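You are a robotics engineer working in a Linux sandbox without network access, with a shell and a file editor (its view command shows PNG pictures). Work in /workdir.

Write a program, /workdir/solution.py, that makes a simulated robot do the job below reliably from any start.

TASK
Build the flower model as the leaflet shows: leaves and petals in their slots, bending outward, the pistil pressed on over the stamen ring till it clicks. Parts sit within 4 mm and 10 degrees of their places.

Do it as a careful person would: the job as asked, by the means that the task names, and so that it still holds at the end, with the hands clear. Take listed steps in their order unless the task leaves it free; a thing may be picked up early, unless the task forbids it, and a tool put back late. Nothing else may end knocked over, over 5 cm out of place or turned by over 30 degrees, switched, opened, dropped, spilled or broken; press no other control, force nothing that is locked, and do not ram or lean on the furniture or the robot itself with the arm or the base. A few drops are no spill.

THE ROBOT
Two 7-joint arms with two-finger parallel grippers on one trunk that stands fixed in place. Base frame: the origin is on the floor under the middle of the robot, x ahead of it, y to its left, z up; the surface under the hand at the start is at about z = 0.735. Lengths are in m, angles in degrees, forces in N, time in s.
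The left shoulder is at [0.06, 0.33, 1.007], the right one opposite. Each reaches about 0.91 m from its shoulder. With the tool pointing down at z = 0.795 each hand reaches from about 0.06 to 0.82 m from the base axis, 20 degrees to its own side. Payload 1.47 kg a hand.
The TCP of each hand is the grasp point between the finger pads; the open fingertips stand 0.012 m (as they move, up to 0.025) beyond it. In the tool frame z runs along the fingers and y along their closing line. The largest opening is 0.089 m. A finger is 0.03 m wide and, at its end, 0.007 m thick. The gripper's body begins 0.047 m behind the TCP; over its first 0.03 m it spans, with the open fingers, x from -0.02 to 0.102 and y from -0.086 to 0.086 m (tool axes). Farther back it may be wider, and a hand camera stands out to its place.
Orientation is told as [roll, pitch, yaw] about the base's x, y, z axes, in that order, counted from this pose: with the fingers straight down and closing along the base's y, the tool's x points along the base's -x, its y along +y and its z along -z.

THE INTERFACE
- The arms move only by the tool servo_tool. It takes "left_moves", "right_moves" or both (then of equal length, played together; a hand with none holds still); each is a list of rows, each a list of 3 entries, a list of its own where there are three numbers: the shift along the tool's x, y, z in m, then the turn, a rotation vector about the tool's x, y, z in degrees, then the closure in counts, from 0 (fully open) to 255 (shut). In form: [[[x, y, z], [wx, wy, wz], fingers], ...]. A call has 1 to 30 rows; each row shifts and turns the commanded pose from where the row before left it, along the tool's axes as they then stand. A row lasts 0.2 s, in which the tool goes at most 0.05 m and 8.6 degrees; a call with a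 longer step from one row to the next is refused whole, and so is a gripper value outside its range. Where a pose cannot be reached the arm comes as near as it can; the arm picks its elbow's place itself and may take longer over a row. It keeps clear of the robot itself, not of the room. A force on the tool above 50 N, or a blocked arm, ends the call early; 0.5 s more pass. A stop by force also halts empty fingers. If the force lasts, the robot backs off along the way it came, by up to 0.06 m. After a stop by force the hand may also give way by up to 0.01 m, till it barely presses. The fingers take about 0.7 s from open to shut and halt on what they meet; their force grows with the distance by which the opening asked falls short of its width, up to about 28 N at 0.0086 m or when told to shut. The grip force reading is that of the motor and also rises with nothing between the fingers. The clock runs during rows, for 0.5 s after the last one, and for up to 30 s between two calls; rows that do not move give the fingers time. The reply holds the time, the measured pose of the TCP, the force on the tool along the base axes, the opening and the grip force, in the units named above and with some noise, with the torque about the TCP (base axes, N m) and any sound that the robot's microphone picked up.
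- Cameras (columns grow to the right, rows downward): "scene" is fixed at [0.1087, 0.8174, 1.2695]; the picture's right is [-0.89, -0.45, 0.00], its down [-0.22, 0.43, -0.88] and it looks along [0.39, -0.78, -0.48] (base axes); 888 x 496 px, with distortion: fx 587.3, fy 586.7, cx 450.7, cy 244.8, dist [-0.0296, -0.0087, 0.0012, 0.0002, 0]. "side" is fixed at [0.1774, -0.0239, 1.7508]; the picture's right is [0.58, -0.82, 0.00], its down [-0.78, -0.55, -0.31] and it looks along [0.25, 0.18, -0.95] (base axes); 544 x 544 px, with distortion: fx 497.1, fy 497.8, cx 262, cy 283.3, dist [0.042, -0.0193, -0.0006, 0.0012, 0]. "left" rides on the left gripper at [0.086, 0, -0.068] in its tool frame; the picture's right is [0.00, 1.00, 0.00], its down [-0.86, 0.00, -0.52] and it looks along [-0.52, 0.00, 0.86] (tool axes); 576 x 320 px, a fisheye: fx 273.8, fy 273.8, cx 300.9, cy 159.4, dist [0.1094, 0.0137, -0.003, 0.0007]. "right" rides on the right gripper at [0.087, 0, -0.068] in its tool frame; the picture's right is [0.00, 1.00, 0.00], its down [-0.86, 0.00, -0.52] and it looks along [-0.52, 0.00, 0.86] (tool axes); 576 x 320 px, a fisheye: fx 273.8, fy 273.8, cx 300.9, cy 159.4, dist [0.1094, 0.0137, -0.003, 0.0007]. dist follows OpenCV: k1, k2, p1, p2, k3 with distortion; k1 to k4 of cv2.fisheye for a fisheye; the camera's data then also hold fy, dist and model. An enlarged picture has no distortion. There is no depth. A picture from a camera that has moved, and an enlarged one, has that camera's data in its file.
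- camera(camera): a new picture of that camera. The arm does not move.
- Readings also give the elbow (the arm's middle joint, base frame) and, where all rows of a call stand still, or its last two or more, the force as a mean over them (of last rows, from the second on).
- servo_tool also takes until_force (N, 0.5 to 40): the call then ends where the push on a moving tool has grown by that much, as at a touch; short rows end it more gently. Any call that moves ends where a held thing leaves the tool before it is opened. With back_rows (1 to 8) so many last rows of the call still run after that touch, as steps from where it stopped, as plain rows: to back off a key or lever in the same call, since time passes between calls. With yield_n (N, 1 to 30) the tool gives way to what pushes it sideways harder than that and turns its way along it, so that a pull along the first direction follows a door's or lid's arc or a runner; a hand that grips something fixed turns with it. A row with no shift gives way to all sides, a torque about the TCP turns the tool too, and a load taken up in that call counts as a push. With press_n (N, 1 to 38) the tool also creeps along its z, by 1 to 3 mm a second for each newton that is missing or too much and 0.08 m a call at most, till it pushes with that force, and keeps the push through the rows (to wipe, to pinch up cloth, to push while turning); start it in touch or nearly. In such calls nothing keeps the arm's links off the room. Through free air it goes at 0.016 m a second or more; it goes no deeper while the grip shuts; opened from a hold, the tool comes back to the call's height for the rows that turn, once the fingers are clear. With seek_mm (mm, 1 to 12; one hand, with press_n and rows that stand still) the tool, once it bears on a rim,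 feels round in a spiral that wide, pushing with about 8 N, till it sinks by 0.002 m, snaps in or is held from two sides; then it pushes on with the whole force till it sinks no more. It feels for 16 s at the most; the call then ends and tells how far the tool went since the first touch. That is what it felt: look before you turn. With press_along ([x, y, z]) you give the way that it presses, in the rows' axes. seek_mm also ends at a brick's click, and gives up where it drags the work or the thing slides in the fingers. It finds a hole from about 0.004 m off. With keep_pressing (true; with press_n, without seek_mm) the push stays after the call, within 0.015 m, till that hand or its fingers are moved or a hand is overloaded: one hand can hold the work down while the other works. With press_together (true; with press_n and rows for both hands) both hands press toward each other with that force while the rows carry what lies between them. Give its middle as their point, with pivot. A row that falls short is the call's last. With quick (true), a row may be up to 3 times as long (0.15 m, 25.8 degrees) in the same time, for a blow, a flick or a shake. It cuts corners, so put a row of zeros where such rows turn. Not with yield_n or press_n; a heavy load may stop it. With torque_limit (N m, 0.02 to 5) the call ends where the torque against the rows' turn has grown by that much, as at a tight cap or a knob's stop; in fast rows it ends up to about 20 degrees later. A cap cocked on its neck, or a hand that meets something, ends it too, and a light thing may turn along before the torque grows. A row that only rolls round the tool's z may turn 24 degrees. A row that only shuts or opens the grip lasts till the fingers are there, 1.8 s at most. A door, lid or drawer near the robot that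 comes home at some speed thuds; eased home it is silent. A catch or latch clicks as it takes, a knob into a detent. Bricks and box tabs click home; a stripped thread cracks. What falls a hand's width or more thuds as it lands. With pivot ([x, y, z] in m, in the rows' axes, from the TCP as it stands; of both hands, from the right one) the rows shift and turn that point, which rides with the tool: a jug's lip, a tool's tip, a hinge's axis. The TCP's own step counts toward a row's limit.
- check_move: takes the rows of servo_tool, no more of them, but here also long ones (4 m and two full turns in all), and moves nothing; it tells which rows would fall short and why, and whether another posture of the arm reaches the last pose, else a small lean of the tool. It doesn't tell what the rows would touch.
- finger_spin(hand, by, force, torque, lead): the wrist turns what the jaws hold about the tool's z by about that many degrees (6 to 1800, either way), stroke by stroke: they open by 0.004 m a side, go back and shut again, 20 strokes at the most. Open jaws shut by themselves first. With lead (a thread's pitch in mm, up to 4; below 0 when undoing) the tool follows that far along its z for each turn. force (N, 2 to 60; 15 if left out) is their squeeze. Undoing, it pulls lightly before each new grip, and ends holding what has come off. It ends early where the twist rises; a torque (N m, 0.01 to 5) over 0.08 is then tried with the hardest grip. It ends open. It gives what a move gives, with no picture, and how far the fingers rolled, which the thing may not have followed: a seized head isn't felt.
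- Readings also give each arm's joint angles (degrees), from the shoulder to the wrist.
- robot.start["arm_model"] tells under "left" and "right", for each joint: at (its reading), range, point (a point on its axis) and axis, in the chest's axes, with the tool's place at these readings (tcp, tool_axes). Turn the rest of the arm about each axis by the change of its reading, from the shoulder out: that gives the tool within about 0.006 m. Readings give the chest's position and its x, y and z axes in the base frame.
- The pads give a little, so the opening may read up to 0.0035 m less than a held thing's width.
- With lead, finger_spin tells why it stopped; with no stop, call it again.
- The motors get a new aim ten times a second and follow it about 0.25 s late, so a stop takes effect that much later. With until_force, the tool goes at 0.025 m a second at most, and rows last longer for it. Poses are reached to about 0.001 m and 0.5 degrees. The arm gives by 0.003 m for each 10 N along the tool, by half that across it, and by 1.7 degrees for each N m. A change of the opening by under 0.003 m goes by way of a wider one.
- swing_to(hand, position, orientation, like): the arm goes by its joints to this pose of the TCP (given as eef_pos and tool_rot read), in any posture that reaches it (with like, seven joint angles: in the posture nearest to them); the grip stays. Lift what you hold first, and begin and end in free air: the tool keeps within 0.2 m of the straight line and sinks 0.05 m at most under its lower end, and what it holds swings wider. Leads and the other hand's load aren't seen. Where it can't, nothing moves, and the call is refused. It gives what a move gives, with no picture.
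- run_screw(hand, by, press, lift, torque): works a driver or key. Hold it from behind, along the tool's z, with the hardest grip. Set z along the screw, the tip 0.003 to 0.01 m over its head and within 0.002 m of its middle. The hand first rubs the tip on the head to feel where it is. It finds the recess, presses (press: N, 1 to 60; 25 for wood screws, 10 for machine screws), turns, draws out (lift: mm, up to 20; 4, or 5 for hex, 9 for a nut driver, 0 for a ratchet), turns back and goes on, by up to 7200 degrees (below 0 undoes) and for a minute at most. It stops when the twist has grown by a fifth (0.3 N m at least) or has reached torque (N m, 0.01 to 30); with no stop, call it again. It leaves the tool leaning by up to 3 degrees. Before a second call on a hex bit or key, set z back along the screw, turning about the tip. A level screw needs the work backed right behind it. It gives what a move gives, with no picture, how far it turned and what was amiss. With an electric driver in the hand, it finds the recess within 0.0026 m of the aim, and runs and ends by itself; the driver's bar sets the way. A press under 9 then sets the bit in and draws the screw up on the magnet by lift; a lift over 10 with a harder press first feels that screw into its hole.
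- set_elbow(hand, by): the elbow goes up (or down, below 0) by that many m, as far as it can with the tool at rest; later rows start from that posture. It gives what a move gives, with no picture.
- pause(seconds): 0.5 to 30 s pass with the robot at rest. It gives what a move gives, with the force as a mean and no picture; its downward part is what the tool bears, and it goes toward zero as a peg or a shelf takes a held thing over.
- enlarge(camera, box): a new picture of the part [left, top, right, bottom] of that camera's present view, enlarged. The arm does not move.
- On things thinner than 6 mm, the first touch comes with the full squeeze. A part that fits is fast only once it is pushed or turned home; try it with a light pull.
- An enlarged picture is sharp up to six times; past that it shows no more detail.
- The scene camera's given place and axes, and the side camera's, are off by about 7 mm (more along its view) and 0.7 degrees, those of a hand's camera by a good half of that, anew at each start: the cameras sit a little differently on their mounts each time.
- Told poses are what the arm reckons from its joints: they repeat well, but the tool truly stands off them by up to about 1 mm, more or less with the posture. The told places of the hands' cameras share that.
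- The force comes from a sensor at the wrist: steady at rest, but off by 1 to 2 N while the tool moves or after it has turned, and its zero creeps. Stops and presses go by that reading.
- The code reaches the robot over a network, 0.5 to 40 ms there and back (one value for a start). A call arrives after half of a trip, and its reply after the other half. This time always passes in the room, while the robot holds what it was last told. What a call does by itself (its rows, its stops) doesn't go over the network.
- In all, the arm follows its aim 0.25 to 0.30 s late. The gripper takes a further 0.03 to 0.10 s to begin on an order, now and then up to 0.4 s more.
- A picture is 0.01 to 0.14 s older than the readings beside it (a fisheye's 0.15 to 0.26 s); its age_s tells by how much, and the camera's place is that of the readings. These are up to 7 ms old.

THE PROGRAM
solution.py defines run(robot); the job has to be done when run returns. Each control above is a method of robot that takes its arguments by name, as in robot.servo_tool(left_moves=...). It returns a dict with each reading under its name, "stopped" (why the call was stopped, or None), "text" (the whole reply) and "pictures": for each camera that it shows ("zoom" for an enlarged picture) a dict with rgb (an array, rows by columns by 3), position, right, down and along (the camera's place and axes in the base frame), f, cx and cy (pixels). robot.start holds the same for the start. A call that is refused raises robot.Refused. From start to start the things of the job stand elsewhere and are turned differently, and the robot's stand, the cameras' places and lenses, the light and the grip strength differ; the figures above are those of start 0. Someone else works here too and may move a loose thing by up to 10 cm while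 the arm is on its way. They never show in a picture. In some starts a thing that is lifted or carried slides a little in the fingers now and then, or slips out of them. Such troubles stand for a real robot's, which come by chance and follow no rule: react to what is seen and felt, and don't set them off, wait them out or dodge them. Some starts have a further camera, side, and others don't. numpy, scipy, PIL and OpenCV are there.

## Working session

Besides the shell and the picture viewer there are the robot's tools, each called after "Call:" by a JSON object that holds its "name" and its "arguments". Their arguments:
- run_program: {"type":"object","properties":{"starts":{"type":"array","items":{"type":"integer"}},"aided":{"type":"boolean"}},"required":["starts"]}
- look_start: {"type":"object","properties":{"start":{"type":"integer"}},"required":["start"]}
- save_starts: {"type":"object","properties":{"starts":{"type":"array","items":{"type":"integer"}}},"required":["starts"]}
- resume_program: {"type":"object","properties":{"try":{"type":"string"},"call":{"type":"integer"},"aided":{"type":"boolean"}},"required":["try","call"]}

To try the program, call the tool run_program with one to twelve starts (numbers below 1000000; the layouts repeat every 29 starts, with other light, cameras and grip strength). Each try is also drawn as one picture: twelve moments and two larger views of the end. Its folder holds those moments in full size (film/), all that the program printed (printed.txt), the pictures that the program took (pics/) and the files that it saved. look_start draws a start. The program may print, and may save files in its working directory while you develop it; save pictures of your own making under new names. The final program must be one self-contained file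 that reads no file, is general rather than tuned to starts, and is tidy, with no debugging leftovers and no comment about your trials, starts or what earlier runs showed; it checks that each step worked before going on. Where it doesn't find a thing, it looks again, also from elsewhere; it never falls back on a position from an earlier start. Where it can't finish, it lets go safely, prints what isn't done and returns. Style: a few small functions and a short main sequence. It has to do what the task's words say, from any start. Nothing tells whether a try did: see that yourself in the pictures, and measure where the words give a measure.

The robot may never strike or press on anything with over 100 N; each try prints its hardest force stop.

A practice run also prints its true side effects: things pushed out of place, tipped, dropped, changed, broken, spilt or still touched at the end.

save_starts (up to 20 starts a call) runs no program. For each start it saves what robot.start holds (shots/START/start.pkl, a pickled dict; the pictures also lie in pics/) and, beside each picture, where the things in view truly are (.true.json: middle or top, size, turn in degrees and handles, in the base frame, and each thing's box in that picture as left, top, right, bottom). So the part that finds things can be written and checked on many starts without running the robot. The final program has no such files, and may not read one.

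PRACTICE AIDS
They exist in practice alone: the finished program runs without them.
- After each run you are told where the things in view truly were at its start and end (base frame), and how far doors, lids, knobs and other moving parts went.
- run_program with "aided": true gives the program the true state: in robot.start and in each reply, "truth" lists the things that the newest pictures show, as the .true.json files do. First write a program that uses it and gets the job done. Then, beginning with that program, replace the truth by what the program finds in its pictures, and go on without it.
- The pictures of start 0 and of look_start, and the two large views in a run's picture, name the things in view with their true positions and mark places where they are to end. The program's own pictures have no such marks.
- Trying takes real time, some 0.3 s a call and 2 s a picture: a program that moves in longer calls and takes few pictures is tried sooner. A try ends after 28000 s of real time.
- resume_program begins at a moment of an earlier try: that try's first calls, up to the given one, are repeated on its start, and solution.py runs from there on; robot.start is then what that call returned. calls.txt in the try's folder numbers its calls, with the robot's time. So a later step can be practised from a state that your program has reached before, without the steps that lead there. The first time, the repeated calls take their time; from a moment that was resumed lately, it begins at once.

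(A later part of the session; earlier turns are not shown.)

```bash
cd /workdir && cat src/5_planning.py
```

```text
# ---------------------------------------------------------------- seats and grips

@dataclass(eq=False)
class Seat:
    """Where a part belongs on the stand, in which step of the leaflet, and how deep it goes in."""
    step: int
    kind: Kind
    pose: np.ndarray
    depth: float

    def goals(self, site):
        return [site @ self.pose @ spin for spin in self.kind.spins]

    def holds(self, part, stand, within=0.003):
        """Whether a part sits here: its foot all the way in, upright, and a blade bending outward."""
        off = inv(stand.pose @ self.pose) @ part.pose
        shift = carry(off, self.kind.body.middle) - self.kind.body.middle
        return (part.kind is self.kind and abs(shift[2]) < within and norm(shift) < within + 0.003
                and off[2, 2] > np.cos(np.radians(10)))


def slots(step, kind, radius, height, angles):
    return [Seat(step, kind, turn("z", angle) @ pose((radius, 0, height)) @ turn("y", 1.8), 0.0115)
            for angle in angles]


SEATS = [*slots(2, LEAF, 0.05, 0.0132, (0, 180)),
         Seat(3, RING, pose((0, 0, 0.1193)), 0.0155), Seat(4, PISTIL, pose((0, 0, 0.1265)), 0.0085),
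         *slots(5, PETAL, 0.033, 0.108, (90, 162, 234)), *slots(6, PETAL, 0.033, 0.108, (306, 18))]


class Pinch:
    """A line along which a part is pinched, with the tool poses in the part's frame that do so."""

    def __init__(self, contact, width, cost=0, flat=False):
        self.contact, self.width, self.flat = contact, width, flat
        ways = list(product(range(-175, 180, 10), (0, 180), (-0.007, 0, 0.007), (0.005, 0.01)))
        self.holds = np.array([contact @ turn("zxy", (flip, 180, lean))
                               @ pose((offset, 0, depth - finger_reach(width)))
                               for lean, flip, offset, depth in ways])
        foot_hidden = flat * (inv(self.holds)[:, 0, 3] < 0)
        self.costs = cost + foot_hidden + np.array([30 * abs(offset) + 100 * (0.01 - depth)
                                                    for _, _, offset, depth in ways])

    def fits(self, frame):
        return abs((frame @ self.contact)[2, 1]) < (0.88 if self.flat else 0.6)

    def levelled(self, kind, frame):
        """A part's pose as level fingers take it: pinched flat, a blade stands up on its edge."""
        line = frame @ self.contact
        rise = np.arcsin(line[2, 1]) * unit(np.cross((0, 0, 1), line[:3, 1]))
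        level = about(line[:3, 3], nudge(np.r_[0, 0, 0, rise])) @ frame
        if self.flat:
            return raised(level, max(Thing(kind, frame).foot, TABLE) + 0.002 - Thing(kind, level).foot)
        return raised(level, -0.3 * self.width * abs(line[2, 1]))

    def approached(self, kind, frame, skew):
        """The pose that the fingers aim at: the part's own, or with a skew a level one, turned by it."""
        if skew is None and not self.flat:
            return frame
        level = self.levelled(kind, frame)
        return about((level @ self.contact)[:3, 3], turn("z", skew or 0)) @ level


# A blade that lies on its back is taken by its tab and toppled over its tip.
TAB_PINCH = Pinch(pose((0, 0, 0.008)), 0.014)
TOPPLING = turn("y", 125)
PINCHES = {
    LEAF: [Pinch(pose((0.013, 0, 0.061)) @ turn("zy", (90, 31)), 0.007, flat=True),
           Pinch(pose((0.0075, 0, 0.058)), 0.037), TAB_PINCH],
    PETAL: [Pinch(pose((0.0125, 0, 0.061)), 0.051),
            Pinch(pose((0.015, 0, 0.060)) @ turn("zy", (90, 36)), 0.007, 1, flat=True), TAB_PINCH],
    RING: [Pinch(pose((0, 0, 0.036)) @ turn("z", 22.5), 0.044)],
    PISTIL: [Pinch(pose((0, 0, 0.0605)), 0.019)],
    STAND: [Pinch(pose((0, 0, 0.1325)) @ turn("z", angle), 0.008) for angle in range(0, 180, 30)]}


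@dataclass
class Grasp:
    """How to pick a thing up, and whether it can go to its seat without a new grip."""
    hand: Hand
    part: Thing
    pinch: Pinch
    hold: np.ndarray
    spin: np.ndarray
    skew: float = None
    direct: bool = False
    margin: float = 0.011

    def aim(self):
        """The tool pose, centred on what of the thing will lie between the pads, and the opening."""
        part, width = self.part, self.pinch.width
        tool = self.pinch.approached(part.kind, part.pose @ self.spin, self.skew) @ self.hold
        x, y, z = carry(inv(tool), part.points).T
        y = y[(abs(x) < 0.019) & (z < finger_reach(width) + 0.004)]
        if part.kind is not STAND and len(y):
            tool, width = tool @ pose((0, (y.max() + y.min()) / 2, 0)), max(np.ptp(y), width)
        lowest = carry(tool, hand_corners(self.pinch.width))[..., 2].min()
        return raised(tool, max(TABLE + MM - lowest, 0)), min(width + 2 * self.margin, 0.085)


def standoff(tool):
    return tool @ pose((0, 0, -0.055))


class Obstacles:
    """Points that a hand has to keep clear of."""

    def __init__(self, points):
        self.points = np.float32(points)
        self.tree = KDTree(points)

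    def distance(self, points):
        return self.tree.query(points, distance_upper_bound=0.08)[0]

    def gap(self, tool, *openings):
        """The least clearance of the gripper; its body has to keep farther off than its fingers."""
        x, y, z = np.float32(tool[:3, :3].T) @ (self.points - np.float32(tool[:3, 3])).T
        near = (z < 0.035) & (abs(y) < 0.1) & (abs(x - 0.025) < 0.1)
        local = np.array([x[near], abs(y[near]), z[near]])
        boxes = np.float32([hand_boxes(opening) for opening in openings])[..., None]
        gaps = np.maximum(boxes[:, :, 0] - local, local - boxes[:, :, 1]).max(2).min(2, initial=0.02)
        return min(gaps[:, :3].min(), gaps[:, 3:].min() - 0.005)

    def cost(self, hand, tool, *openings):
        """How tight and awkward it is to go down to a tool pose and to come back."""
        gap = min(self.gap(tool, *openings), 0.004)
        if gap < -MM:
            return np.inf
        gate, back, lifted = hand.gate(tool), standoff(tool), raised(tool, 0.04)
        cost, _, forearm = hand.posture(tool)
        if cost == np.inf or hand.stretch(gate) > 0.64 or self.distance(forearm).min() < 0.07:
            return np.inf
        for low in (back, lifted):
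            way = between(tool, low, 0.4), low, between(low, gate, 0.2), between(low, gate, 0.45)
            gap = min(gap, *(self.gap(frame, *openings) for frame in way))
        return cost + ((0.004 - gap) / 0.003) ** 2 if gap > -MM else np.inf


def ease(hand, tools, width):
    """The quick cost of tool poses; infinite where the gripper would touch the table."""
    cost = np.full(tools.shape[:-2], np.inf)
    down = tools[..., 2, 2] < -0.35
    tools = tools[down]
    lowest = (tools[:, 2, :3] @ hand_corners(width + 0.006).reshape(-1, 3).T).min(1) + tools[:, 2, 3]
    cost[down] = np.where(lowest > TABLE, hand.strain(tools), np.inf)
    return cost


def cheapest(options, check, complaint=""):
    """The best of (quick cost, ...) options, where `check` gives the rest of the cost and a result."""
    best, result = np.inf, None
    for quick, *option in sorted(options, key=lambda option: option[0])[:4000]:
        if quick >= best - 0.2:
            break
        rest, outcome = check(*option)
        if quick + rest < best:
            best, result = quick + rest, outcome
    if result is None:
        raise Setback(complaint)
    note("   cost", best)
    return result


# ---------------------------------------------------------------- planning

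REGRASP = 2
RIGHTING = 5


def seating_costs(hand, pinch, goals, obstacles):
    """For each hold of a pinch, the cost of bringing the part to the best of its goal poses."""
    tools = np.array(goals)[:, None] @ pinch.holds
    quick = ease(hand, tools, pinch.width)
    costs = np.full(len(pinch.holds), np.inf)
    opening = pinch.width + (0.012 if pinch.flat else 0.002)
    for hold in np.flatnonzero((quick.min(0) < np.inf) & (pinch is not TAB_PINCH)):
        for goal in np.argsort(quick[:, hold])[:3]:
            if quick[goal, hold] < costs[hold] - 0.3:
                rest = obstacles.cost(hand, tools[goal, hold], opening)
                costs[hold] = min(costs[hold], quick[goal, hold] + rest)
    return costs


def lying_poses(kind, pinch, places):
    """The poses in which a pinched part can be laid down at the given places."""
    frames = [pinch.approached(kind, rest, None) for rest in kind.rests if pinch.fits(rest)]
    frames += [TOPPLING] * (pinch is TAB_PINCH)
    frames = [pose(-Thing(kind, frame).middle) @ frame for frame in frames]
    frames = [raised(frame, MM - Thing(kind, frame).foot) for frame in frames]
    return np.array([pose(place) @ turn("z", yaw) @ frame
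                     for place, yaw, frame in product(places, range(0, 360, 30), frames)])


class Planner:
    """Chooses a grasp on one of some like parts, and where to lay it if it needs a new grip."""

    def __init__(self, bench, parts, goals, lane):
        self.bench, self.parts = bench, parts
        kind, obstacles, places = parts[0].kind, bench.obstacles(parts), bench.free_places(lane, parts)
        self.seating, self.lying, self.onward, self.detour = {}, {}, {}, {}
        for pinch in PINCHES[kind]:
            lying = lying_poses(kind, pinch, places)
            righted = (lying[:, 2, 0] < 0) & (pinch is TAB_PINCH)
            onward = np.where(righted, RIGHTING, 20)
            reach = {hand: ease(hand, lying[:, None] @ pinch.holds, pinch.width) for hand in bench.hands}
            for hand in bench.hands:
                seating = self.seating[hand, pinch] = seating_costs(hand, pinch, goals, obstacles)
                righting = REGRASP + RIGHTING + reach[hand][righted].min(0, initial=np.inf)
                onward = np.minimum(onward, (reach[hand] + pinch.costs + np.minimum(seating, righting)).min(1))
            for hand in bench.hands:
                self.detour[hand, pinch] = REGRASP + (reach[hand] + onward[:, None]).min(0)
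            self.lying[pinch], self.onward[pinch] = lying, onward

    def options(self, part, may_seat):
        kind = part.kind
        for pinch, spin, skew in product(PINCHES[kind], kind.spins, (None, 0, 20, -20, 40, -40)):
            if not pinch.fits(part.pose @ spin):
                continue
            tools = pinch.approached(kind, part.pose @ spin, skew) @ pinch.holds
            extra = len(self.bench.tried) + (0 if skew is None else 0.3 + (skew / 25) ** 2)
            for hand in self.bench.hands:
                direct = self.seating[hand, pinch] + (0 if may_seat and skew is None else np.inf)
                detour = self.detour[hand, pinch] + extra
                costs = pinch.costs + ease(hand, tools, pinch.width) + np.minimum(direct, detour)
                for i in np.flatnonzero(costs < np.inf):
                    yield costs[i], Grasp(hand, part, pinch, pinch.holds[i], spin, skew, direct[i] < detour[i])

    def grasp(self, may_seat):
        """The best grasp, or None."""
        def check(grasp):
            choices = []
            for margin, penalty in ((0.007, 0), (0.0035, 0.6)):
                choice = replace(grasp, margin=margin)
                tool, opening = choice.aim()
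                cost = obstacles[grasp.part].cost(grasp.hand, tool, grasp.pinch.width, opening)
                choices.append((cost + penalty + self.bench.doubt(tool), choice))
            return min(choices, key=lambda choice: choice[0])

        obstacles = {part: self.bench.obstacles([part]) for part in self.parts}
        with suppress(Setback):
            return cheapest([option for part in self.parts for option in self.options(part, may_seat)], check)

    def place(self, grasp):
        """The tool pose that lays a held part down where it is best taken up again."""
        def check(tool):
            return obstacles.cost(grasp.hand, tool, 0.065) + self.bench.doubt(tool), tool

        obstacles = self.bench.obstacles([grasp.part])
        tools = self.lying[grasp.pinch] @ grasp.hold
        costs = ease(grasp.hand, tools, grasp.pinch.width) + self.onward[grasp.pinch]
        higher = raised(tools, 0.015)
        options = [*zip(costs, tools), *zip(ease(grasp.hand, higher, grasp.pinch.width) + 30, higher)]
        return cheapest(options, check, f"no way to lay the {grasp.part.kind.name} down")


def plan_drag(bench, part):
    """A hand, the tool pose with its shut fingertips on a part, and the shift that draws it into the open."""
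    def crowding(shift):
        gaps = [walls.distance(part.points + share * shift).min() for share in (0.2, 0.45, 0.7, 1)]
        return np.maximum(1 - np.array(gaps) / 0.03, 0).sum() + 20 * norm((top + shift)[:2] - (0.5, 0)) ** 2

    def check(hand, tool, shift):
        cost = obstacles.cost(hand, tool, 0) + obstacles.cost(hand, pose(shift) @ tool, 0)
        return cost + bench.doubt(tool), (hand, tool, shift)

    obstacles = bench.obstacles([part])
    walls = Obstacles(obstacles.points[obstacles.points[:, 2] > part.foot + 0.004])
    off_centre = norm((part.points - part.points.mean(0))[:, :2], axis=1)
    top = part.points[np.argmax(part.points[:, 2] - off_centre)]
    leans = [turn("zyz", angles) for angles in product(range(0, 360, 90), (175, 155, 135, 120), range(0, 360, 30))]
    tools = np.array([pose(top) @ lean @ pose((*np.sign(lean[2, :2].round(3)) * (0.015, 0.007), -finger_reach(0)))
                      for lean in leans])
    shifts = [turn("z", heading)[:3, 0] * 0.05 for heading in range(0, 360, 30)]
    options = [(cost + 2 * crowded, hand, tool, shift)
               for hand in bench.hands for shift, crowded in zip(shifts, map(crowding, shifts))
               for tool, cost in zip(tools, ease(hand, raised(tools, 0.003), 0))]
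    return cheapest(options, check, f"no way to get at the {part.kind.name}")


def arm_points(hand, tool):
    """Points along a gripper, its camera and its forearm."""
    gripper = carry(tool, np.r_[np.linspace((0, 0, 0), (0, 0, -WRIST[2]), 6), CAMERA[None, :3, 3]])
    forearm = hand.posture(tool)[2]
    return gripper if forearm is None else np.r_[gripper, forearm]


def plan_watch(bench, grasp, tool):
    """A pose in which the free hand's camera sees a held part over its seat, and not edge on."""
    def check(frame, eye):
        room = cdist(arm_points(watcher, frame), arm).min()
        if room < 0.15:
            return np.inf, None
        rays = [mark + np.arange(0.006, 0.3, 0.004)[:, None] * unit(eye - mark) for mark in marks]
        hidden = [obstacles.distance(ray).min() < 0.005 or Obstacles(ray).gap(hover, hand.opening) < 0.002
                  or cdist(ray, arm[7:15]).min() < 0.06 for ray in rays]
        return watcher.posture(frame)[0] + np.dot(hidden, (2, 1, 0.5, 0.5)) + 20 * max(0.2 - room, 0), frame

    hand, watcher, obstacles = grasp.hand, bench.other(grasp.hand), bench.obstacles([grasp.part])
    hover, gate = raised(tool, 0.024), hand.gate(tool)
    held = hover @ inv(grasp.hold)
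    marks = carry(held, np.outer((0, 0.25, 0.5, 0.75), grasp.part.kind.heart))
    arm = np.concatenate([arm_points(hand, between(tool, gate, share)) for share in (0, 0.5, 1)])
    own_view = unit(marks[0] - (hover @ CAMERA)[:3, 3])
    options = []
    for heading, distance, height in product(range(0, 360, 15), (0.27, 0.38, 0.5), (0.29, 0.4)):
        eye = np.r_[marks[0, :2] + distance * turn("z", heading)[:2, 0], TABLE + height]
        frame = watcher.viewpoint(eye, (marks[0] + gate[:3, 3]) / 2, (0, 0, -1))
        view = unit(marks[0] - eye)
        cost = watcher.strain(frame) + 2 * (view @ own_view) ** 2 + 3 * (view @ held[:3, 1]) ** 4 + distance
        options.append((cost, frame, eye))
    return cheapest(options, check, "no place to watch from")


def handy(stand):
    """Whether the arms reach all seats: the stand is near, and its leaf slots point fore and aft."""
    x, y, _ = stand.pose[:3, 3]
    return 0.39 < x < 0.58 and abs(y) < 0.14 and abs(stand.pose[1, 0]) < 0.25


def plan_site(bench):
    """A handy pose for the stand, the lane that leads there, and the parts that lie in it."""
    def lane(site):
        return np.linspace(bench.stand.pose[:3, 3], site[:3, 3], 12)

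    def room(site):
        return np.array([cdist(lane(site)[4:, :2], rim).min(1) for rim in rims]).reshape(-1, 8)

    def in_lane(site):
        return (room(site) < np.linspace(0.072, 0.09, 8)).any(1)

    def cost(site):
        crowding = np.clip((0.15 - room(site)[:, -1]) / 0.06, 0, 1) ** 2
        return (in_lane(site).sum() + 0.5 * crowding.sum() + bench.doubt(site)
                + (norm(site[:2, 3] - (0.48, 0)) / 0.09) ** 2)

    rims = [part.points[::5, :2] for part in bench.loose()]
    heading = turn("z", 0 if bench.stand.pose[0, 0] > 0 else 180)
    sites = [pose(spot) @ heading for spot in bench.roomy if 0.4 < spot[0] < 0.56 and abs(spot[1]) < 0.12]
    if not sites:
        raise Setback("no room for the stand")
    site = min(sites, key=cost)
    return site, lane(site), [part for part, blocks in zip(bench.loose(), in_lane(site)) if blocks]


def plan_carry(bench, site):
    """A grasp on the stand's peg with which an arm can take it to the site without a change of posture."""
    def check(grasp):
        way = [between(stand.pose, site, share) @ grasp.hold for share in np.linspace(0, 1, 5)]
        costs, joints, _ = zip(*map(grasp.hand.posture, way))
        if max(costs) == np.inf or abs(np.diff(joints, axis=0)).max() > 45:
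            return np.inf, None
        return max(costs) + obstacles.cost(grasp.hand, *grasp.aim()) + bench.doubt(way[0]), grasp

    stand, obstacles = bench.stand, bench.obstacles([])
    options = []
    for hand, pinch in product(bench.hands, PINCHES[STAND]):
        costs = 4 * pinch.costs + ease(hand, np.array([stand.pose, site])[:, None] @ pinch.holds, 0).sum(0)
        options += [(cost, Grasp(hand, stand, pinch, hold, np.eye(4))) for hold, cost in zip(pinch.holds, costs)]
    return cheapest(options, check, "no way to grip the stand")
```

```bash
cd /workdir && cat src/6_bench.py
```

```text
# ---------------------------------------------------------------- keeping track

VANTAGES = ((0.45, 0.22), (0.56, 0.2), (0.36, 0.4))
STEADY = slack((0.002, 0.002, 0.0002), (0.01, 0.01, 0.7))
SHAKE = slack(0.0007, 0.08)


class Bench:
    """The two hands, and what is known of the things on the table."""

    def __init__(self, robot):
        readings = dict(robot.start)
        self.hands = [Hand(robot, name, readings) for name in ("left", "right")]
        self.stand = self.clutter = self.roomy = None
        self.parts, self.tried = [], []
        self.calibrated = self.clicked = False

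    @property
    def things(self):
        return [self.stand] + self.parts

    def seated(self):
        """The parts that are in place, by their seats. The pistil counts once it has clicked."""
        return {seat: part for seat, part in product(SEATS, self.parts)
                if seat.holds(part, self.stand) and (self.clicked or part.kind is not PISTIL)}

    def loose(self):
        return [part for part in self.parts if part not in self.seated().values()]

    def empty_seats(self):
        return [seat for seat in SEATS if seat not in self.seated()]

    def obstacles(self, but):
        return Obstacles(np.concatenate([self.clutter] + [t.points for t in self.things if t not in but]))

    def free_places(self, lane, parts):
        """A few handy spots of bare table for one of the parts, off the lane that is kept for the stand."""
        taken = np.concatenate([thing.points[::5, :2] for thing in self.things if [thing] != parts])
        free = self.roomy[(cdist(self.roomy[:, :2], taken).min(1) > 0.075) & (self.roomy[:, 0] > 0.33)
                          & (cdist(self.roomy, lane).min(1) > 0.18)]
        if not len(free):
            raise Setback("no free place on the table")
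        wishes = [(x, y * side) for x, y in ((0.44, 0.28), (0.36, 0.15), (0.58, 0.15)) for side in (1, -1)]
        return free[np.unique(cdist(wishes, free[:, :2]).argmin(1))]

    def doubt(self, frame):
        """A cost for trying again what has just been tried."""
        return sum(1.5 for other in self.tried if alike(frame, other, 0.025, 25))

    def other(self, hand):
        return self.hands[hand is self.hands[0]]

    def shift_stand(self, frame):
        for thing in (*self.seated().values(), self.stand):
            thing.pose = frame @ inv(self.stand.pose) @ thing.pose

    def look(self, target, radius):
        """A view of a ball from each hand."""
        views = [hand.enlarge(hand.zoom_box(np.array(target), radius)) for hand in self.hands]
        for view, hand in product(views, self.hands):
            view.hide(hand)
        return views

    def overview(self, x, y):
        """Views of the whole work area from high above it."""
        for hand in sorted(self.hands, key=lambda hand: hand.side * hand.pose[1, 3]):
            eye, target = (x, y * hand.side, 1.35), (x + 0.01, 0.77 * y * hand.side, TABLE)
            hand.swing(hand.viewpoint(eye, target, (1, 0, 0)))
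            if hand.closure:
                hand.grip(WIDEST)
        hand.servo(hand.still(1))
        return [view for side in (1, -1) for view in self.look((x + 0.14, (y + 0.04) * side, TABLE), 0.34)]

    def park(self, hand):
        """Takes a hand out of the way, to where it sees the stand from the side."""
        aside = hand.viewpoint((0.4, 0.5 * hand.side, 1.13), self.stand.middle, (0, 0, -1))
        if not alike(hand.pose, aside, 0.02, 10):
            hand.swing(aside)
            hand.servo(hand.still(1))

    def sight_fingers(self):
        """Finds how each camera sits on its hand from the open fingertips."""
        sightings = []
        for hand in self.hands:
            seen = sight(Thing(FINGERS, hand.pose), [hand.enlarge([160, 170, 440, 320])])
            fit(seen, {hand.mount: slack(0.005, 0.3)}, 60)
            sightings += seen
        return sightings

    def settle_stand(self, views, fingers):
        """Fits the stand and what sits on it, and with `fingers` the cameras' mounts; gives the match."""
        before, riders = self.stand.pose, self.parts
        free = {self.stand: ON_TABLE} | {view.shake: SHAKE for view in views}
        free |= {hand.mount: slack(0.004, 0.5) for hand in self.hands if fingers}
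        seen = sight(self.stand, views, riders)
        fit(seen + fingers, free, 30)
        for part in riders:
            part.pose = self.stand.pose @ inv(before) @ part.pose
        self.parts = [part for part in riders if self.follow({part: LOOSE}, views, 12) > 0.5]
        note("stand", self.stand.pose[:3, 3], np.degrees(np.arctan2(*self.stand.pose[1::-1, 0])), match(seen))
        return match(seen)

    def follow(self, free, views, reach=25):
        """Fits things anew; gives the poorest match that one of them has in its best view."""
        sightings = [sight(thing, views, self.things) for thing in free]
        fit(sum(sightings, []), free | {view.shake: SHAKE for view in views}, reach)
        note("follow", [(t.kind.name, np.round(t.middle * 1e3, 1).tolist(), [f"{s.matched:.0f}/{s.expected:.0f}" for s in seen]) for t, seen in zip(free, sightings)], sightings)
        return min(max(match([one]) for one in seen) for seen in sightings)

    def survey(self, vantage):
        """Looks the table over from above, and the stand from above and from both sides."""
        tiles = self.overview(*VANTAGES[vantage % len(VANTAGES)])
        fingers = [] if self.calibrated else self.sight_fingers()
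        self.parts = list(self.seated().values())
        self.locate_stand(tiles)
        centre = self.stand.pose[:3, 3] + (0, 0, 0.09)
        views = self.look(centre, 0.12)
        for hand in self.hands:
            self.park(hand)
        if self.settle_stand(views + self.look(centre, 0.12), fingers) < 0.45:
            raise Setback("the stand is not where it seemed to be")
        self.calibrated = True
        for kind in (PETAL, PISTIL, LEAF, RING):
            for _ in range(count(SEATS, kind) - count(self.parts, kind)):
                self.parts += filter(None, [find(kind, tiles, self.things)])
        self.clutter, self.roomy = clutter(tiles)
        note("survey", [(p.kind.name, np.round(p.middle * 1e3).astype(int).tolist()) for p in self.loose()], "seated", [SEATS.index(s) for s in self.seated()], self)

    def locate_stand(self, tiles):
        """Finds the stand at first, and again if it has been moved."""
        found = find(STAND, tiles, [])
        if self.stand is None and found is None:
            raise Setback("the stand is not in sight")
        if self.stand is None:
            self.stand = found
        elif found and self.follow({self.stand: STEADY}, tiles, 8) < 0.6:
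            self.shift_stand(found.pose)

    def measure(self, free, target, radius, reach=20):
        """Takes a close look at things (thing: slack) with both cameras."""
        if self.follow(free, self.look(target, radius), reach) < 0.5:
            raise Setback(f"the {' or '.join(thing.kind.name for thing in free)} is not where it should be")


def count(items, kind):
    return sum(item.kind is kind for item in items)
```

```bash
cd /workdir && cat src/7_actions.py dev/rec.py
```

```text
# ---------------------------------------------------------------- handling

FEELING_ABOUT = ((0, 0), (0, 0), (1.2, 0), (-1.2, 0), (0, 1.5), (0, -1.5))
IN_HAND = slack(0.002, 2)
MOST_SETBACKS = 10
MOST_ROUNDS = 70


def take(bench, grasp):
    """Goes down to a thing, looks whether it still lies there, and shuts the fingers on it."""
    hand, thing = grasp.hand, grasp.part
    note("take", hand.name, thing.kind.name, thing.middle, grasp)
    planned, opening = grasp.aim()
    bench.tried.append(planned)
    hand.swing(hand.gate(planned), planned)
    hand.grip(opening)
    hand.move(standoff(planned), until_force=8)
    bench.measure({thing: ON_TABLE if thing.kind is STAND else LOOSE}, thing.middle, 0.08)
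    tool, _ = grasp.aim()
    note("   shift", (tool - planned)[:3, 3] * 1e3, apart(planned, tool)[1])
    if not alike(planned, tool, 0.008, 15):
        raise Setback(f"the {thing.kind.name} has moved")
    hand.slide(between(tool, standoff(tool), 0.7), 0.005, until_force=5)
    hand.slide(tool, 0.004, until_force=5)
    if not alike(hand.pose, tool, 0.004, 5):
        raise Setback(f"the fingers met something beside the {thing.kind.name}")
    hand.grip(0)
    note("   width", hand.opening, hand.readings[hand.name + "_contact_force"])
    if not hand.holding:
        raise Setback(f"the fingers missed the {thing.kind.name}")


def lift(hand):
    if hand.pose[2, 3] < CRUISE - 0.04:
        hand.move(raised(hand.pose, 0.04), 0.008)
        hand.move(hand.gate(hand.pose))


def leave(hand, opening):
    tool = hand.pose
    hand.grip(opening)
    hand.move(standoff(tool), 0.008)
    hand.move(hand.gate(tool))


def lay_down(bench, hand, tool):
    note("lay down", tool[:3, 3])
    bench.tried.append(tool)
    lift(hand)
    bench.park(bench.other(hand))
    hand.swing(hand.gate(tool), tool)
    for height, step in ((0.02, 0.03), (0, 0.002)):
        if hand.slide(raised(tool, height), step, until_force=4)["stopped"]:
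            break
    leave(hand, 0.065)


def drag(bench, part):
    """Draws a part that cannot be gripped into the open, with the shut fingertips on it."""
    hand, tool, shift = plan_drag(bench, part)
    note("drag", hand.name, part.kind.name, part.middle, shift, tool[:3, 2])
    bench.tried.append(tool)
    hand.swing(hand.gate(tool), tool)
    hand.grip(0)
    hand.move(raised(tool, 0.02), until_force=6)
    if hand.slide(raised(tool, -0.015), 0.002, until_force=3)["stopped"]:
        hand.slide(raised(hand.pose, -0.8 * MM), MM)
        hand.slide(pose(shift) @ hand.pose, 0.005, until_force=6)
    lift(hand)


def seating_pose(bench, hand, part, seat):
    """The tool pose that puts a held part, as last seen, in a seat."""
    goal = bench.stand.pose @ seat.pose
    if part.kind.symmetry > 1:
        spin = inv(goal) @ part.pose
        goal = goal @ turn("z", np.degrees(np.arctan2(spin[1, 0], spin[0, 0])))
    return goal @ inv(part.pose) @ hand.pose


def bring_over(bench, grasp, seats):
    """Swings a held part over the seat that suits its grip best, and sees how it sits in the fingers."""
    hand, part, obstacles = grasp.hand, grasp.part, bench.obstacles([grasp.part])
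    opening = grasp.pinch.width + 0.002
    options = [(ease(hand, goal[None] @ grasp.hold, opening)[0], seat, goal @ grasp.hold)
               for seat in seats for goal in seat.goals(bench.stand.pose)]
    seat, tool = cheapest(options, lambda seat, tool: (obstacles.cost(hand, tool, opening), (seat, tool)),
                          f"the way to the {part.kind.name}'s seat is blocked")
    lift(hand)
    hand.swing(hand.gate(tool), tool)
    bench.other(hand).swing(plan_watch(bench, grasp, tool))
    hand.servo(hand.still(1))
    part.pose = hand.pose @ inv(grasp.hold)
    bench.measure({part: LOOSE}, part.middle, 0.08, 50)
    tool = seating_pose(bench, hand, part, seat)
    note("   seat", SEATS.index(seat), "in hand", inv(grasp.pinch.contact) @ grasp.hold @ inv(hand.pose) @ part.pose @ grasp.pinch.contact, "gap", obstacles.gap(tool, opening) * 1e3)
    if obstacles.gap(tool, opening) < -0.0025 or hand.posture(tool)[0] == np.inf:
        raise Setback(f"the {part.kind.name} sits badly in the fingers")
    return seat


def steer(hand, part, tool, step, force):
    """Moves a held part near the stand, stopping at a touch."""
    hold = inv(hand.pose) @ part.pose
    hand.slide(tool, step, until_force=force)
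    part.pose = hand.pose @ hold
    if not hand.holding:
        raise Setback(f"the {part.kind.name} slipped out")


def push_home(bench, hand, part, tool):
    """Pushes a held part down, harder once it has gone in a little; the pistil till it clicks."""
    hand.heard_click = False
    steer(hand, part, raised(tool, -MM), MM, 6)
    if part.kind is PISTIL:
        if not hand.heard_click:
            steer(hand, part, raised(tool, -0.006), MM, 15)
        bench.clicked = hand.heard_click
    elif 0.002 < (hand.pose - tool)[2, 3] < 0.0105:
        steer(hand, part, raised(tool, -MM), MM, 9)


def insert(bench, hand, part, seat):
    """Lowers a held part into its seat till it is felt and seen to sit there."""
    def inspect():
        bench.measure({part: IN_HAND, bench.stand: STEADY}, (2 * part.middle + bench.stand.middle) / 3, 0.1)

    for offset in FEELING_ABOUT:
        steer(hand, part, raised(seating_pose(bench, hand, part, seat), seat.depth + 0.012), 0.03, 6)
        inspect()
        aside = (bench.stand.pose @ seat.pose)[:3, :2] @ offset * MM
        tool = pose(aside) @ seating_pose(bench, hand, part, seat)
        note("   hover", inv(bench.stand.pose @ seat.pose) @ part.pose)
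        steer(hand, part, raised(tool, seat.depth + 0.003), 0.003, 5)
        push_home(bench, hand, part, tool)
        note("   left to go", (bench.stand.pose @ seat.pose)[:3, :3].T @ (hand.pose - tool)[:3, 3] * 1e3, hand.readings[hand.name + "_contact_force"])
        inspect()
        note("   sits", inv(bench.stand.pose @ seat.pose) @ part.pose)
        home = bench.clicked if part.kind is PISTIL else alike(hand.pose, tool, 0.0035, 5)
        if home and seat.holds(part, bench.stand, 0.0055):
            return
        steer(hand, part, raised(hand.pose, 0.012), 0.003, 8)
    raise Setback(f"the {part.kind.name} does not go in")


def release(bench, hand, part):
    """Opens the fingers as far as the neighbours let them, and draws back."""
    obstacles = bench.obstacles([part])
    openings = np.minimum(hand.opening + np.array([0.028, 0.02, 0.014, 0.008, 0.004]), WIDEST)
    leave(hand, next((o for o in openings if obstacles.gap(hand.pose, o) > 0.0015), openings[-1]))


def handle(bench, planner, seats):
    """Takes a part to one of the seats; if its grip does not allow that, lays it down handier."""
    grasp = planner.grasp(may_seat=bool(seats))
    if grasp is None:
        return drag(bench, planner.parts[len(bench.tried) % len(planner.parts)])
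    take(bench, grasp)
    try:
        if grasp.direct:
            seat = bring_over(bench, grasp, seats)
            insert(bench, grasp.hand, grasp.part, seat)
            grasp.part.pose = seating_pose(bench, grasp.hand, grasp.part, seat) @ inv(grasp.hand.pose) @ grasp.part.pose
            release(bench, grasp.hand, grasp.part)
            bench.tried.clear()
    finally:
        if grasp.hand.holding:
            lay_down(bench, grasp.hand, planner.place(grasp))


def add_part(bench):
    """Works on a part of the leaflet's next step."""
    seats = [seat for seat in bench.empty_seats() if seat.step == bench.empty_seats()[0].step]
    parts = [part for part in bench.loose() if part.kind is seats[0].kind]
    if not parts:
        raise Setback(f"no {seats[0].kind.name} is in sight")
    goals = [goal for seat in seats for goal in seat.goals(bench.stand.pose)]
    handle(bench, Planner(bench, parts, goals, [bench.stand.pose[:3, 3]]), seats)


def carry_stand(bench, site, lane):
    """Carries the stand by its peg, just above whatever lies along the lane."""
    grasp = plan_carry(bench, site)
    points = bench.obstacles([bench.stand, *bench.seated().values()]).points
    height = points[cdist(points[:, :2], lane[:, :2]).min(1) < 0.07, 2].max(initial=TABLE) - TABLE + 0.01
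    take(bench, grasp)
    hand, hold = grasp.hand, inv(bench.stand.pose) @ grasp.hand.pose
    hand.move(raised(hand.pose, min(height, 0.04)), 0.003)
    hand.move(raised(site @ hold, min(height, 0.04)), 0.012, until_force=6)
    hand.slide(site @ hold, 0.002, until_force=8)
    bench.shift_stand(site)
    leave(hand, 0.03)


def fetch_stand(bench):
    """Lays aside a part that is in the stand's way, or else brings the stand to a handy site."""
    site, lane, blocking = plan_site(bench)
    note("site", site[:3, 3], [p.kind.name for p in blocking])
    bench.tried.append(site)
    if blocking:
        goals = [goal for seat in SEATS if seat.kind is blocking[0].kind for goal in seat.goals(site)]
        handle(bench, Planner(bench, blocking[:1], goals[:3], lane), [])
    else:
        carry_stand(bench, site, lane)
    bench.tried.clear()


def withdraw(hand):
    """After a setback: sets down what the hand still holds, and takes the hand up into free air."""
    with suppress(Setback):
        if hand.holding:
            hand.slide(raised(hand.pose, TABLE + 0.03 - hand.pose[2, 3]), 0.02, until_force=3)
            hand.grip(hand.opening + 0.015)
        if hand.pose[2, 3] < CRUISE - 0.06:
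            hand.slide(standoff(hand.pose), 0.008, until_force=10)
        if hand.pose[2, 3] < CRUISE - 0.03:
            hand.slide(hand.gate(hand.pose), 0.03)


def run(robot):
    bench = Bench(robot)
    setbacks = 0
    for _ in range(MOST_ROUNDS):
        try:
            bench.survey(vantage=max(setbacks - 1, 0))
            if not bench.empty_seats():
                print("The flower is built.")
                return
            if handy(bench.stand) or count(bench.seated(), RING):
                add_part(bench)
            else:
                fetch_stand(bench)
            setbacks = 0
        except Setback as setback:
            print(f"Setback: {setback}")
            note("SETBACK", setback)
            for hand in bench.hands:
                withdraw(hand)
            setbacks += 1
            if setbacks == MOST_SETBACKS:
                break
    print("Not done:", ", ".join(f"{seat.kind.name} of step {seat.step}" for seat in bench.empty_seats()))


# ======== dev recorder
import pickle as _pk, time as _tm, traceback as _tb
_LOG = []; _TXT = []; _STATES = []; _PICS = []
MOST_ROUNDS = 34; MOST_SETBACKS = 6
def _fmt(x):
    if isinstance(x, np.ndarray) and x.shape == (4, 4): return str(np.round(x[:3, 3] * 1e3, 1).tolist()) + str(np.round(Rotation.from_matrix(x[:3, :3]).as_rotvec(True), 1).tolist())
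    if isinstance(x, (np.ndarray, float, np.floating)): return str(np.round(np.float64(x), 3 if np.abs(x).max() < 1.1 else 1).tolist())
    if isinstance(x, Grasp):
        k = int(np.abs(x.pinch.holds - x.hold).sum((1, 2)).argmin())
        w = list(product(range(-175, 180, 10), (0, 180), (-7, 0, 7), (5, 10)))[k]
        t, o = x.aim()
        return f"w={x.pinch.width} way={w} tilt={np.degrees(np.arccos(-t[2, 2])):.0f} open={o:.3f} skew={x.skew} direct={x.direct}"
    if isinstance(x, Bench):
        _STATES.append(dict(call=len(_LOG), things=[(t.kind.name, t.pose) for t in x.things], clutter=np.float32(x.clutter), roomy=x.roomy, mounts=[h.mount.pose for h in x.hands], clicked=x.clicked, tried=list(x.tried)))
        return f"state{len(_STATES) - 1}"
    if isinstance(x, list) and x and isinstance(x[0], list) and x[0] and isinstance(x[0][0], Sighting):
        ims = {}
        for s in sum(x, []):
            im = ims.setdefault(id(s.view), np.uint8(np.clip(s.view.light * 170 * (1.1, 1, .85), 0, 255))[..., ::-1].copy())
            for q in s.view.project(s.outline()[0])[0]: cv2.circle(im, tuple(np.int32(q * 16).tolist()), 14, (255, 255, 0), -1, cv2.LINE_AA, 4)
        h = max(i.shape[0] for i in ims.values()); name = f"f{len(_PICS)}"
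        _PICS.append(cv2.imencode('.jpg', np.hstack([np.pad(i, ((0, h - i.shape[0]), (0, 0), (0, 0))) for i in ims.values()]), [1, 80])[1])
        return name
    return str(x)
def note(*a):
    _TXT.append(f"[{len(_LOG)} {_LOG[-1][3] if _LOG else 0}] " + " ".join(map(_fmt, a)))
class _Rec:
    def __init__(s, r): s.r = r; s.start = r.start; s.Refused = r.Refused; s.t = 0
    def __getattr__(s, n):
        def f(**k):
            try: o = getattr(s.r, n)(**k)
            except s.r.Refused as e:
                _LOG.append((n, k, str(e), s.t)); note('REFUSED', n, e); raise
            s.t = o.get('clock', s.t)
            c = dict(o); c['pictures'] = {a: {x: y for x, y in p.items() if x != 'rgb'} for a, p in o['pictures'].items()}
            _LOG.append((n, k, c, s.t))
            for l in o['text'].split('\n'):
                if n not in ('enlarge', 'camera') and not l.startswith(('left_', 'right_', 'clock', 'chest', 'left joints', 'right joints', 'stops so far')): note('   >>', l[:150])
            return o
        return f
_run = run
def run(robot):
    t = _tm.process_time()
    try: _run(_Rec(robot))
    except Exception: note(_tb.format_exc()); raise
    finally:
        note('cpu', _tm.process_time() - t)
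        _pk.dump((dict(robot.start), _LOG), open('log.pkl', 'wb')); open('notes.txt', 'w').write('\n'.join(_TXT) + '\n')
        _pk.dump((_STATES, _PICS), open('states.pkl', 'wb'))
```

```bash
cd /workdir && ls; ls dev; cat dev/load.py dev/ins.py dev/i2.py dev/st.py dev/c1.py dev/det2.py dev/sw.py
```

```text
build.sh
dev
pics
runs
shots
solution.py
src
src_v2
start0
tools_list.py
tools_list2.py
a.txt
b.txt
base0.py
c1.py
c2.py
c3.py
cal0.npy
cal1.py
cal2.py
col.py
col2.py
dbg.py
dbg2.py
det1.py
det2.py
e1.py
fing.py
fing2.py
fit_blade.py
fit_rp.py
fit_stand.py
fp.py
g1.py
gap1.py
grip_view.py
i1.py
i2.py
i3.py
ins.py
ins012.pkl
load.py
m1.py
map1.py
map2.py
mk_ins.py
mont.py
mounts.pkl
mounts2.pkl
plan1.py
rec.py
scenes.pkl
scenes_small.pkl
scenes_tile.pkl
sh1.py
sh2.py
sh3.py
sh4.py
shape.py
sil.py
sm.py
st.py
sw.py
sw2.py
sw3.py
t1.py
t2.py
t_ins.py
t_ins2.py
t_survey.py
truths.py
z.py
import pickle,glob,cv2,numpy as np,sys,os
sys.path.insert(0,'/workdir/dev')
from mont import mont
def load(run):
    run=run if os.path.isdir(run) else '/workdir/runs/'+run
    s,L=pickle.load(open(run+'/log.pkl','rb'))
    fs=sorted(glob.glob(run+'/pics/*_zoom.png'),key=lambda f:int(os.path.basename(f).split('_')[0]))
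    idx=[i for i,l in enumerate(L) if l[0]=='enlarge' and isinstance(l[2],dict)]
    for i,f in zip(idx[::-1],fs[::-1]) if len(fs)>len(idx) else zip(idx,fs): L[i][2]['pictures']['zoom']['file']=f
    return s,L,idx
def pic(l):
    p=dict(l[2]['pictures']['zoom']); p['rgb']=cv2.imread(p['file'])[...,::-1].copy(); return p
def lib():
    import types
    m=types.ModuleType('sol'); sys.modules['sol']=m
    for f in sorted(glob.glob('/workdir/src/*.py')): exec(compile(open(f).read(),f,'exec'),m.__dict__)
    m.note=lambda *a:None
    return m
class Stub:
    class Refused(Exception): pass
    def __init__(s,start): s.start=start
def truth(s,L):
    th={}
    for t in s.get('truth',[])+sum([l[2].get('truth',[]) for l in L if isinstance(l[2],dict)],[]): th[t['name'],tuple(np.round(t['centre'],2))]=t
    return list(th.values())
def overlay(p,sights,scale=1):
    im=p['rgb'].copy()
    for s in sights:
        P,n,w=s.outline(); px,d=s.view.project(P)
        for q in px: cv2.circle(im,tuple(np.int32(q*16)),12,(0,255,255),-1,cv2.LINE_AA,4)
    return im
np.set_printoptions(suppress=True,linewidth=200,precision=2)
from st import *
ALL=pickle.load(open('/workdir/dev/ins012.pkl','rb')); STARTS={d['run']:d['start'] for d in ALL if 'start' in d}; D=[d for d in ALL if 'start' not in d]
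def mkbench(d):
    st=d['state']; b=Bench(Stub(STARTS[d['run']])); T=[Thing(K[n],p) for n,p in st['things']]; b.stand,b.parts,b.clicked=T[0],T[1:],st['clicked']
    for h,m in zip(b.hands,st['mounts']): h.mount.pose=m
    b.parts=list(b.seated().values()); return b
def mkviews(b,shot):
    b.hands[0].readings.update(shot['readings']); V=[]
    for name,p in shot['pics']:
        p=dict(p); p['rgb']=cv2.imread(p['file'])[...,::-1].copy(); v=View(p,b.hands[name=='right']); v.p=p; V.append(v)
        for h in b.hands: v.hide(h)
    return V
def show(groups,n=3,size=560):
    ims=[]
    for sights,mid,r in groups:
        v=sights[0].view; c,dep=v.project(mid[None]); c=c[0]; h=r*v.focal/dep[0]; k=size/2/h
        M=np.array([[k,0,size/2-k*c[0]],[0,k,size/2-k*c[1]]]); im=cv2.warpAffine(np.uint8(255*(v.p['rgb'][...,::-1]/255)**.7),M,(size,size),flags=cv2.INTER_CUBIC)
        for s in sights:
            for q in v.project(s.outline()[0])[0]: cv2.circle(im,tuple(np.int32((M@(*q,1))*16).tolist()),16,(255,255,0),-1,cv2.LINE_AA,4)
        ims.append(im)
    while len(ims)%n: ims.append(0*ims[0])
    cv2.imwrite('/tmp/a.png',np.vstack([np.hstack(ims[i:i+n]) for i in range(0,len(ims),n)]))
from ins import *
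out=[]
for d in D[int(sys.argv[1])::2]:
    if d['seat'] in(2,3) or not d['tries'] or 'sits' not in d['tries'][0] or SEATS[d['seat']].kind.name[0] not in sys.argv[2]: continue
    b=mkbench(d); seat=SEATS[d['seat']]; kind=seat.kind; hand=b.hands[d['hand']]
    V=mkviews(b,d['gate']); pin=[p for p in PINCHES[kind] if p.width==d['w']][0]
    hold=pin.holds[list(product(range(-175, 180, 10), (0, 180), (-7, 0, 7), (5, 10))).index(d['way'])]
    part=Thing(kind,hand.pose@inv(hold)); b.parts.append(part); m=[b.follow({part:LOOSE},V,50)]; H=[inv(hand.pose)@part.pose]
    t=d['tries'][0]
    for k in('hover','sits'):
        V=mkviews(b,t[k]); part.pose=hand.pose@H[-1]; pred=inv(b.stand.pose@seat.pose)@part.pose
        m.append(b.follow({part:slack(.004,4),b.stand:STEADY},V,20)); H.append(inv(hand.pose)@part.pose)
    o=inv(b.stand.pose@seat.pose)@part.pose; f=lambda v:' '.join(f'{x:.1f}' for x in v*1e3)
    ih=inv(pin.contact)@hold@H[1]@pin.contact
    print(kind.name[0],d['run'][-3:],t['hover']['call'],*d['way'][:2],'m',int(min(m)*100),'| g-h',f((inv(H[0])@H[1])[:3,3]),'| pred',f(pred[:3,3]),'| seen',f(o[:3,3]), ('| ih '+' '.join(f'{x:.0f}' for x in np.r_[ih[:3,3]*1e3,Rotation.from_matrix(ih[:3,:3]).as_rotvec(True)]))*pin.flat)
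from load import *
S=lib(); exec(open('/workdir/dev/rec.py').read(),S.__dict__); globals().update({k:v for k,v in S.__dict__.items() if k[0]!='_'})
K={k.name:k for k in(STAND,LEAF,RING,PISTIL,PETAL)}
def rundir(r): return sorted(glob.glob('/workdir/runs/*'+r))[-1]
def bench(run,k):
    run=rundir(run); s,L,idx=load(run); st=pickle.load(open(run+'/states.pkl','rb'))[0][k]
    b=Bench(Stub(s)); T=[Thing(K[n],p) for n,p in st['things']]; b.stand,b.parts,b.clutter,b.roomy,b.clicked,b.tried=T[0],T[1:],st['clutter'],st['roomy'],st['clicked'],st['tried']
    for h,m in zip(b.hands,st['mounts']): h.mount.pose=m
    b.L=L; b.call=st['call']; return b
def views_at(b,calls):
    V=[]
    for i in calls:
        for l in b.L[:i]:
            if isinstance(l[2],dict): b.hands[0].readings.update(l[2])
        v=View(pic(b.L[i]),b.hands[b.L[i][1]['camera']=='right']); v.p=pic(b.L[i]); V.append(v)
        for h in b.hands: v.hide(h)
    return V
def tr(p):
    u=p.pose[2,:3]; return np.degrees(np.arccos(u[2])).round(),np.degrees(np.arctan2(u[1],-u[0])).round(),round((p.foot-TABLE)*1e3,1)
from st import *
import re
def state_before(run,call):
    k=None
    for l in open(rundir(run)+'/notes.txt'):
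        m=re.match(r'\[(\d+) .*state(\d+)',l)
        if m and int(m[1])<=call: k=int(m[2])
    return k
def at(run,call):
    b=bench(run,state_before(run,call))
    for l in b.L[:call]:
        if isinstance(l[2],dict): b.hands[0].readings.update(l[2])
    return b
if __name__=='__main__':
  for run,call,h in [('start261',621,0),('start262',621,0),('start262',815,0),('start265',1197,0),('start269',523,0)]:
    b=at(run,call); hand=b.hands[h]; print(run,call,b.L[call-1][0],hand.opening, b.L[call-1][2]['stopped'] is not None, hand.readings[hand.name+'_torque'])
    for t in b.seated().values():
        P=carry(inv(hand.pose),t.points); loc=np.c_[P[:,0],abs(P[:,1]),P[:,2]].T
        bx=hand_boxes(hand.opening)[...,None]
        g=np.maximum(bx[:,0]-loc,loc-bx[:,1]).max(1)
        i,j=np.unravel_index(g.argmin(),g.shape)
        if g.min()<0.03: print('   ',t.kind.name,'box',i,'gap',round(g.min()*1e3,1),'at',P[j]*1e3)
  print(b.L[call-1][2]['text'])
from load import *
import time
S=lib(); globals().update({k:v for k,v in S.__dict__.items() if k[0]!='_'})
M=pickle.load(open('mounts2.pkl','rb')); NM={STAND:'flower stand',LEAF:'green leaf',PETAL:'pink petal',RING:'stamen ring',PISTIL:'pistil'}
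out={}; ims=[]
for run in sorted(M):
    s,L,idx=load(run); rd=dict(s); rd.update(L[2][2]); H={n:Hand(Stub(s),n,rd) for n in('left','right')}
    for n in H: H[n].mount.pose=M[run][n]
    V=[]
    for i in idx:
        if L[i][1]['tag']=='tile':
            v=View(pic(L[i]),H[L[i][1]['camera']]); v.p=pic(L[i]); V.append(v)
            for h in H.values(): v.hide(h)
    known=[]; tr=truth(s,L); t0=time.time(); txt=run[-3:]
    for kind in [STAND]+[PETAL]*5+[PISTIL,LEAF,LEAF,RING]:
        th=find(kind,V,known)
        if th is None: txt+=' NONE'; continue
        t=min((t for t in tr if t['name']==NM[kind]),key=lambda t:norm(t['centre']-th.middle))
        txt+=' (%.0f,%.0f)'%(norm(t['centre']-th.middle)*1e3,np.degrees(np.arccos(min(1,th.pose[2,2])))-t['tilt']); known.append(th); th.t=t
    C,B=clutter(V)
    print(txt,len(C),'%.0fs'%(time.time()-t0),flush=True); out[run]=([(t.kind.name,t.pose,t.t) for t in known],C,B)
    g=grid(.003,[.015])[:,:,0]; im=np.zeros(g.shape,np.uint8)
    for v,side in ((V[1],-1),(V[2],1),(V[0],1),(V[3],-1)):
        px=v.project(g)[0].astype(np.float32); w=cv2.remap(v.p['rgb'],px[...,0],px[...,1],1); k=(w.sum(2)>0)&(g[...,1]*side>-.01); im[k]=w[k]
    ij=lambda P:tuple(np.int32(np.round((P[:,:2]-g[0,0,:2])/.003)).T)
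    h=C[:,2]-TABLE; col=np.where(h[:,None]<.01,[0,0,255],np.where(h[:,None]<.025,[255,0,0],[0,255,255])); im[ij(C)]=im[ij(C)]*.6+col*.4; im[ij(B)]=255
    ims.append(im[::-1,::-1])
pickle.dump(out,open('scenes.pkl','wb')); mont(ims,'/workdir/pics/m.png',cols=4,size=480)
from load import *
S=lib(); globals().update({k:v for k,v in S.__dict__.items() if k[0]!='_'})
for run in sys.argv[1:]:
    s,L,idx=load(run); rd=dict(s); H={n:Hand(Stub(s),n,rd) for n in('left','right')}
    for i,(n,k,o,t) in enumerate(L):
        if isinstance(o,str):
            h=H[k['hand']]; T=pose(k['position'])@turn('xyz',k['orientation'])@turn('y',180)
            print(run[-3:],i,h.name[0],'from',h.pose[:3,3],h.pose[:3,2],'to',T[:3,3],T[:3,2],'q',np.int32(rd[h.name+'_joint angles']),np.int32(k['like']),'%.2f'%h.stretch(T),'%.1f'%h.posture(T)[0],o[:0])
        else: rd.update(o)
print(H['left'].limits.tolist())
```

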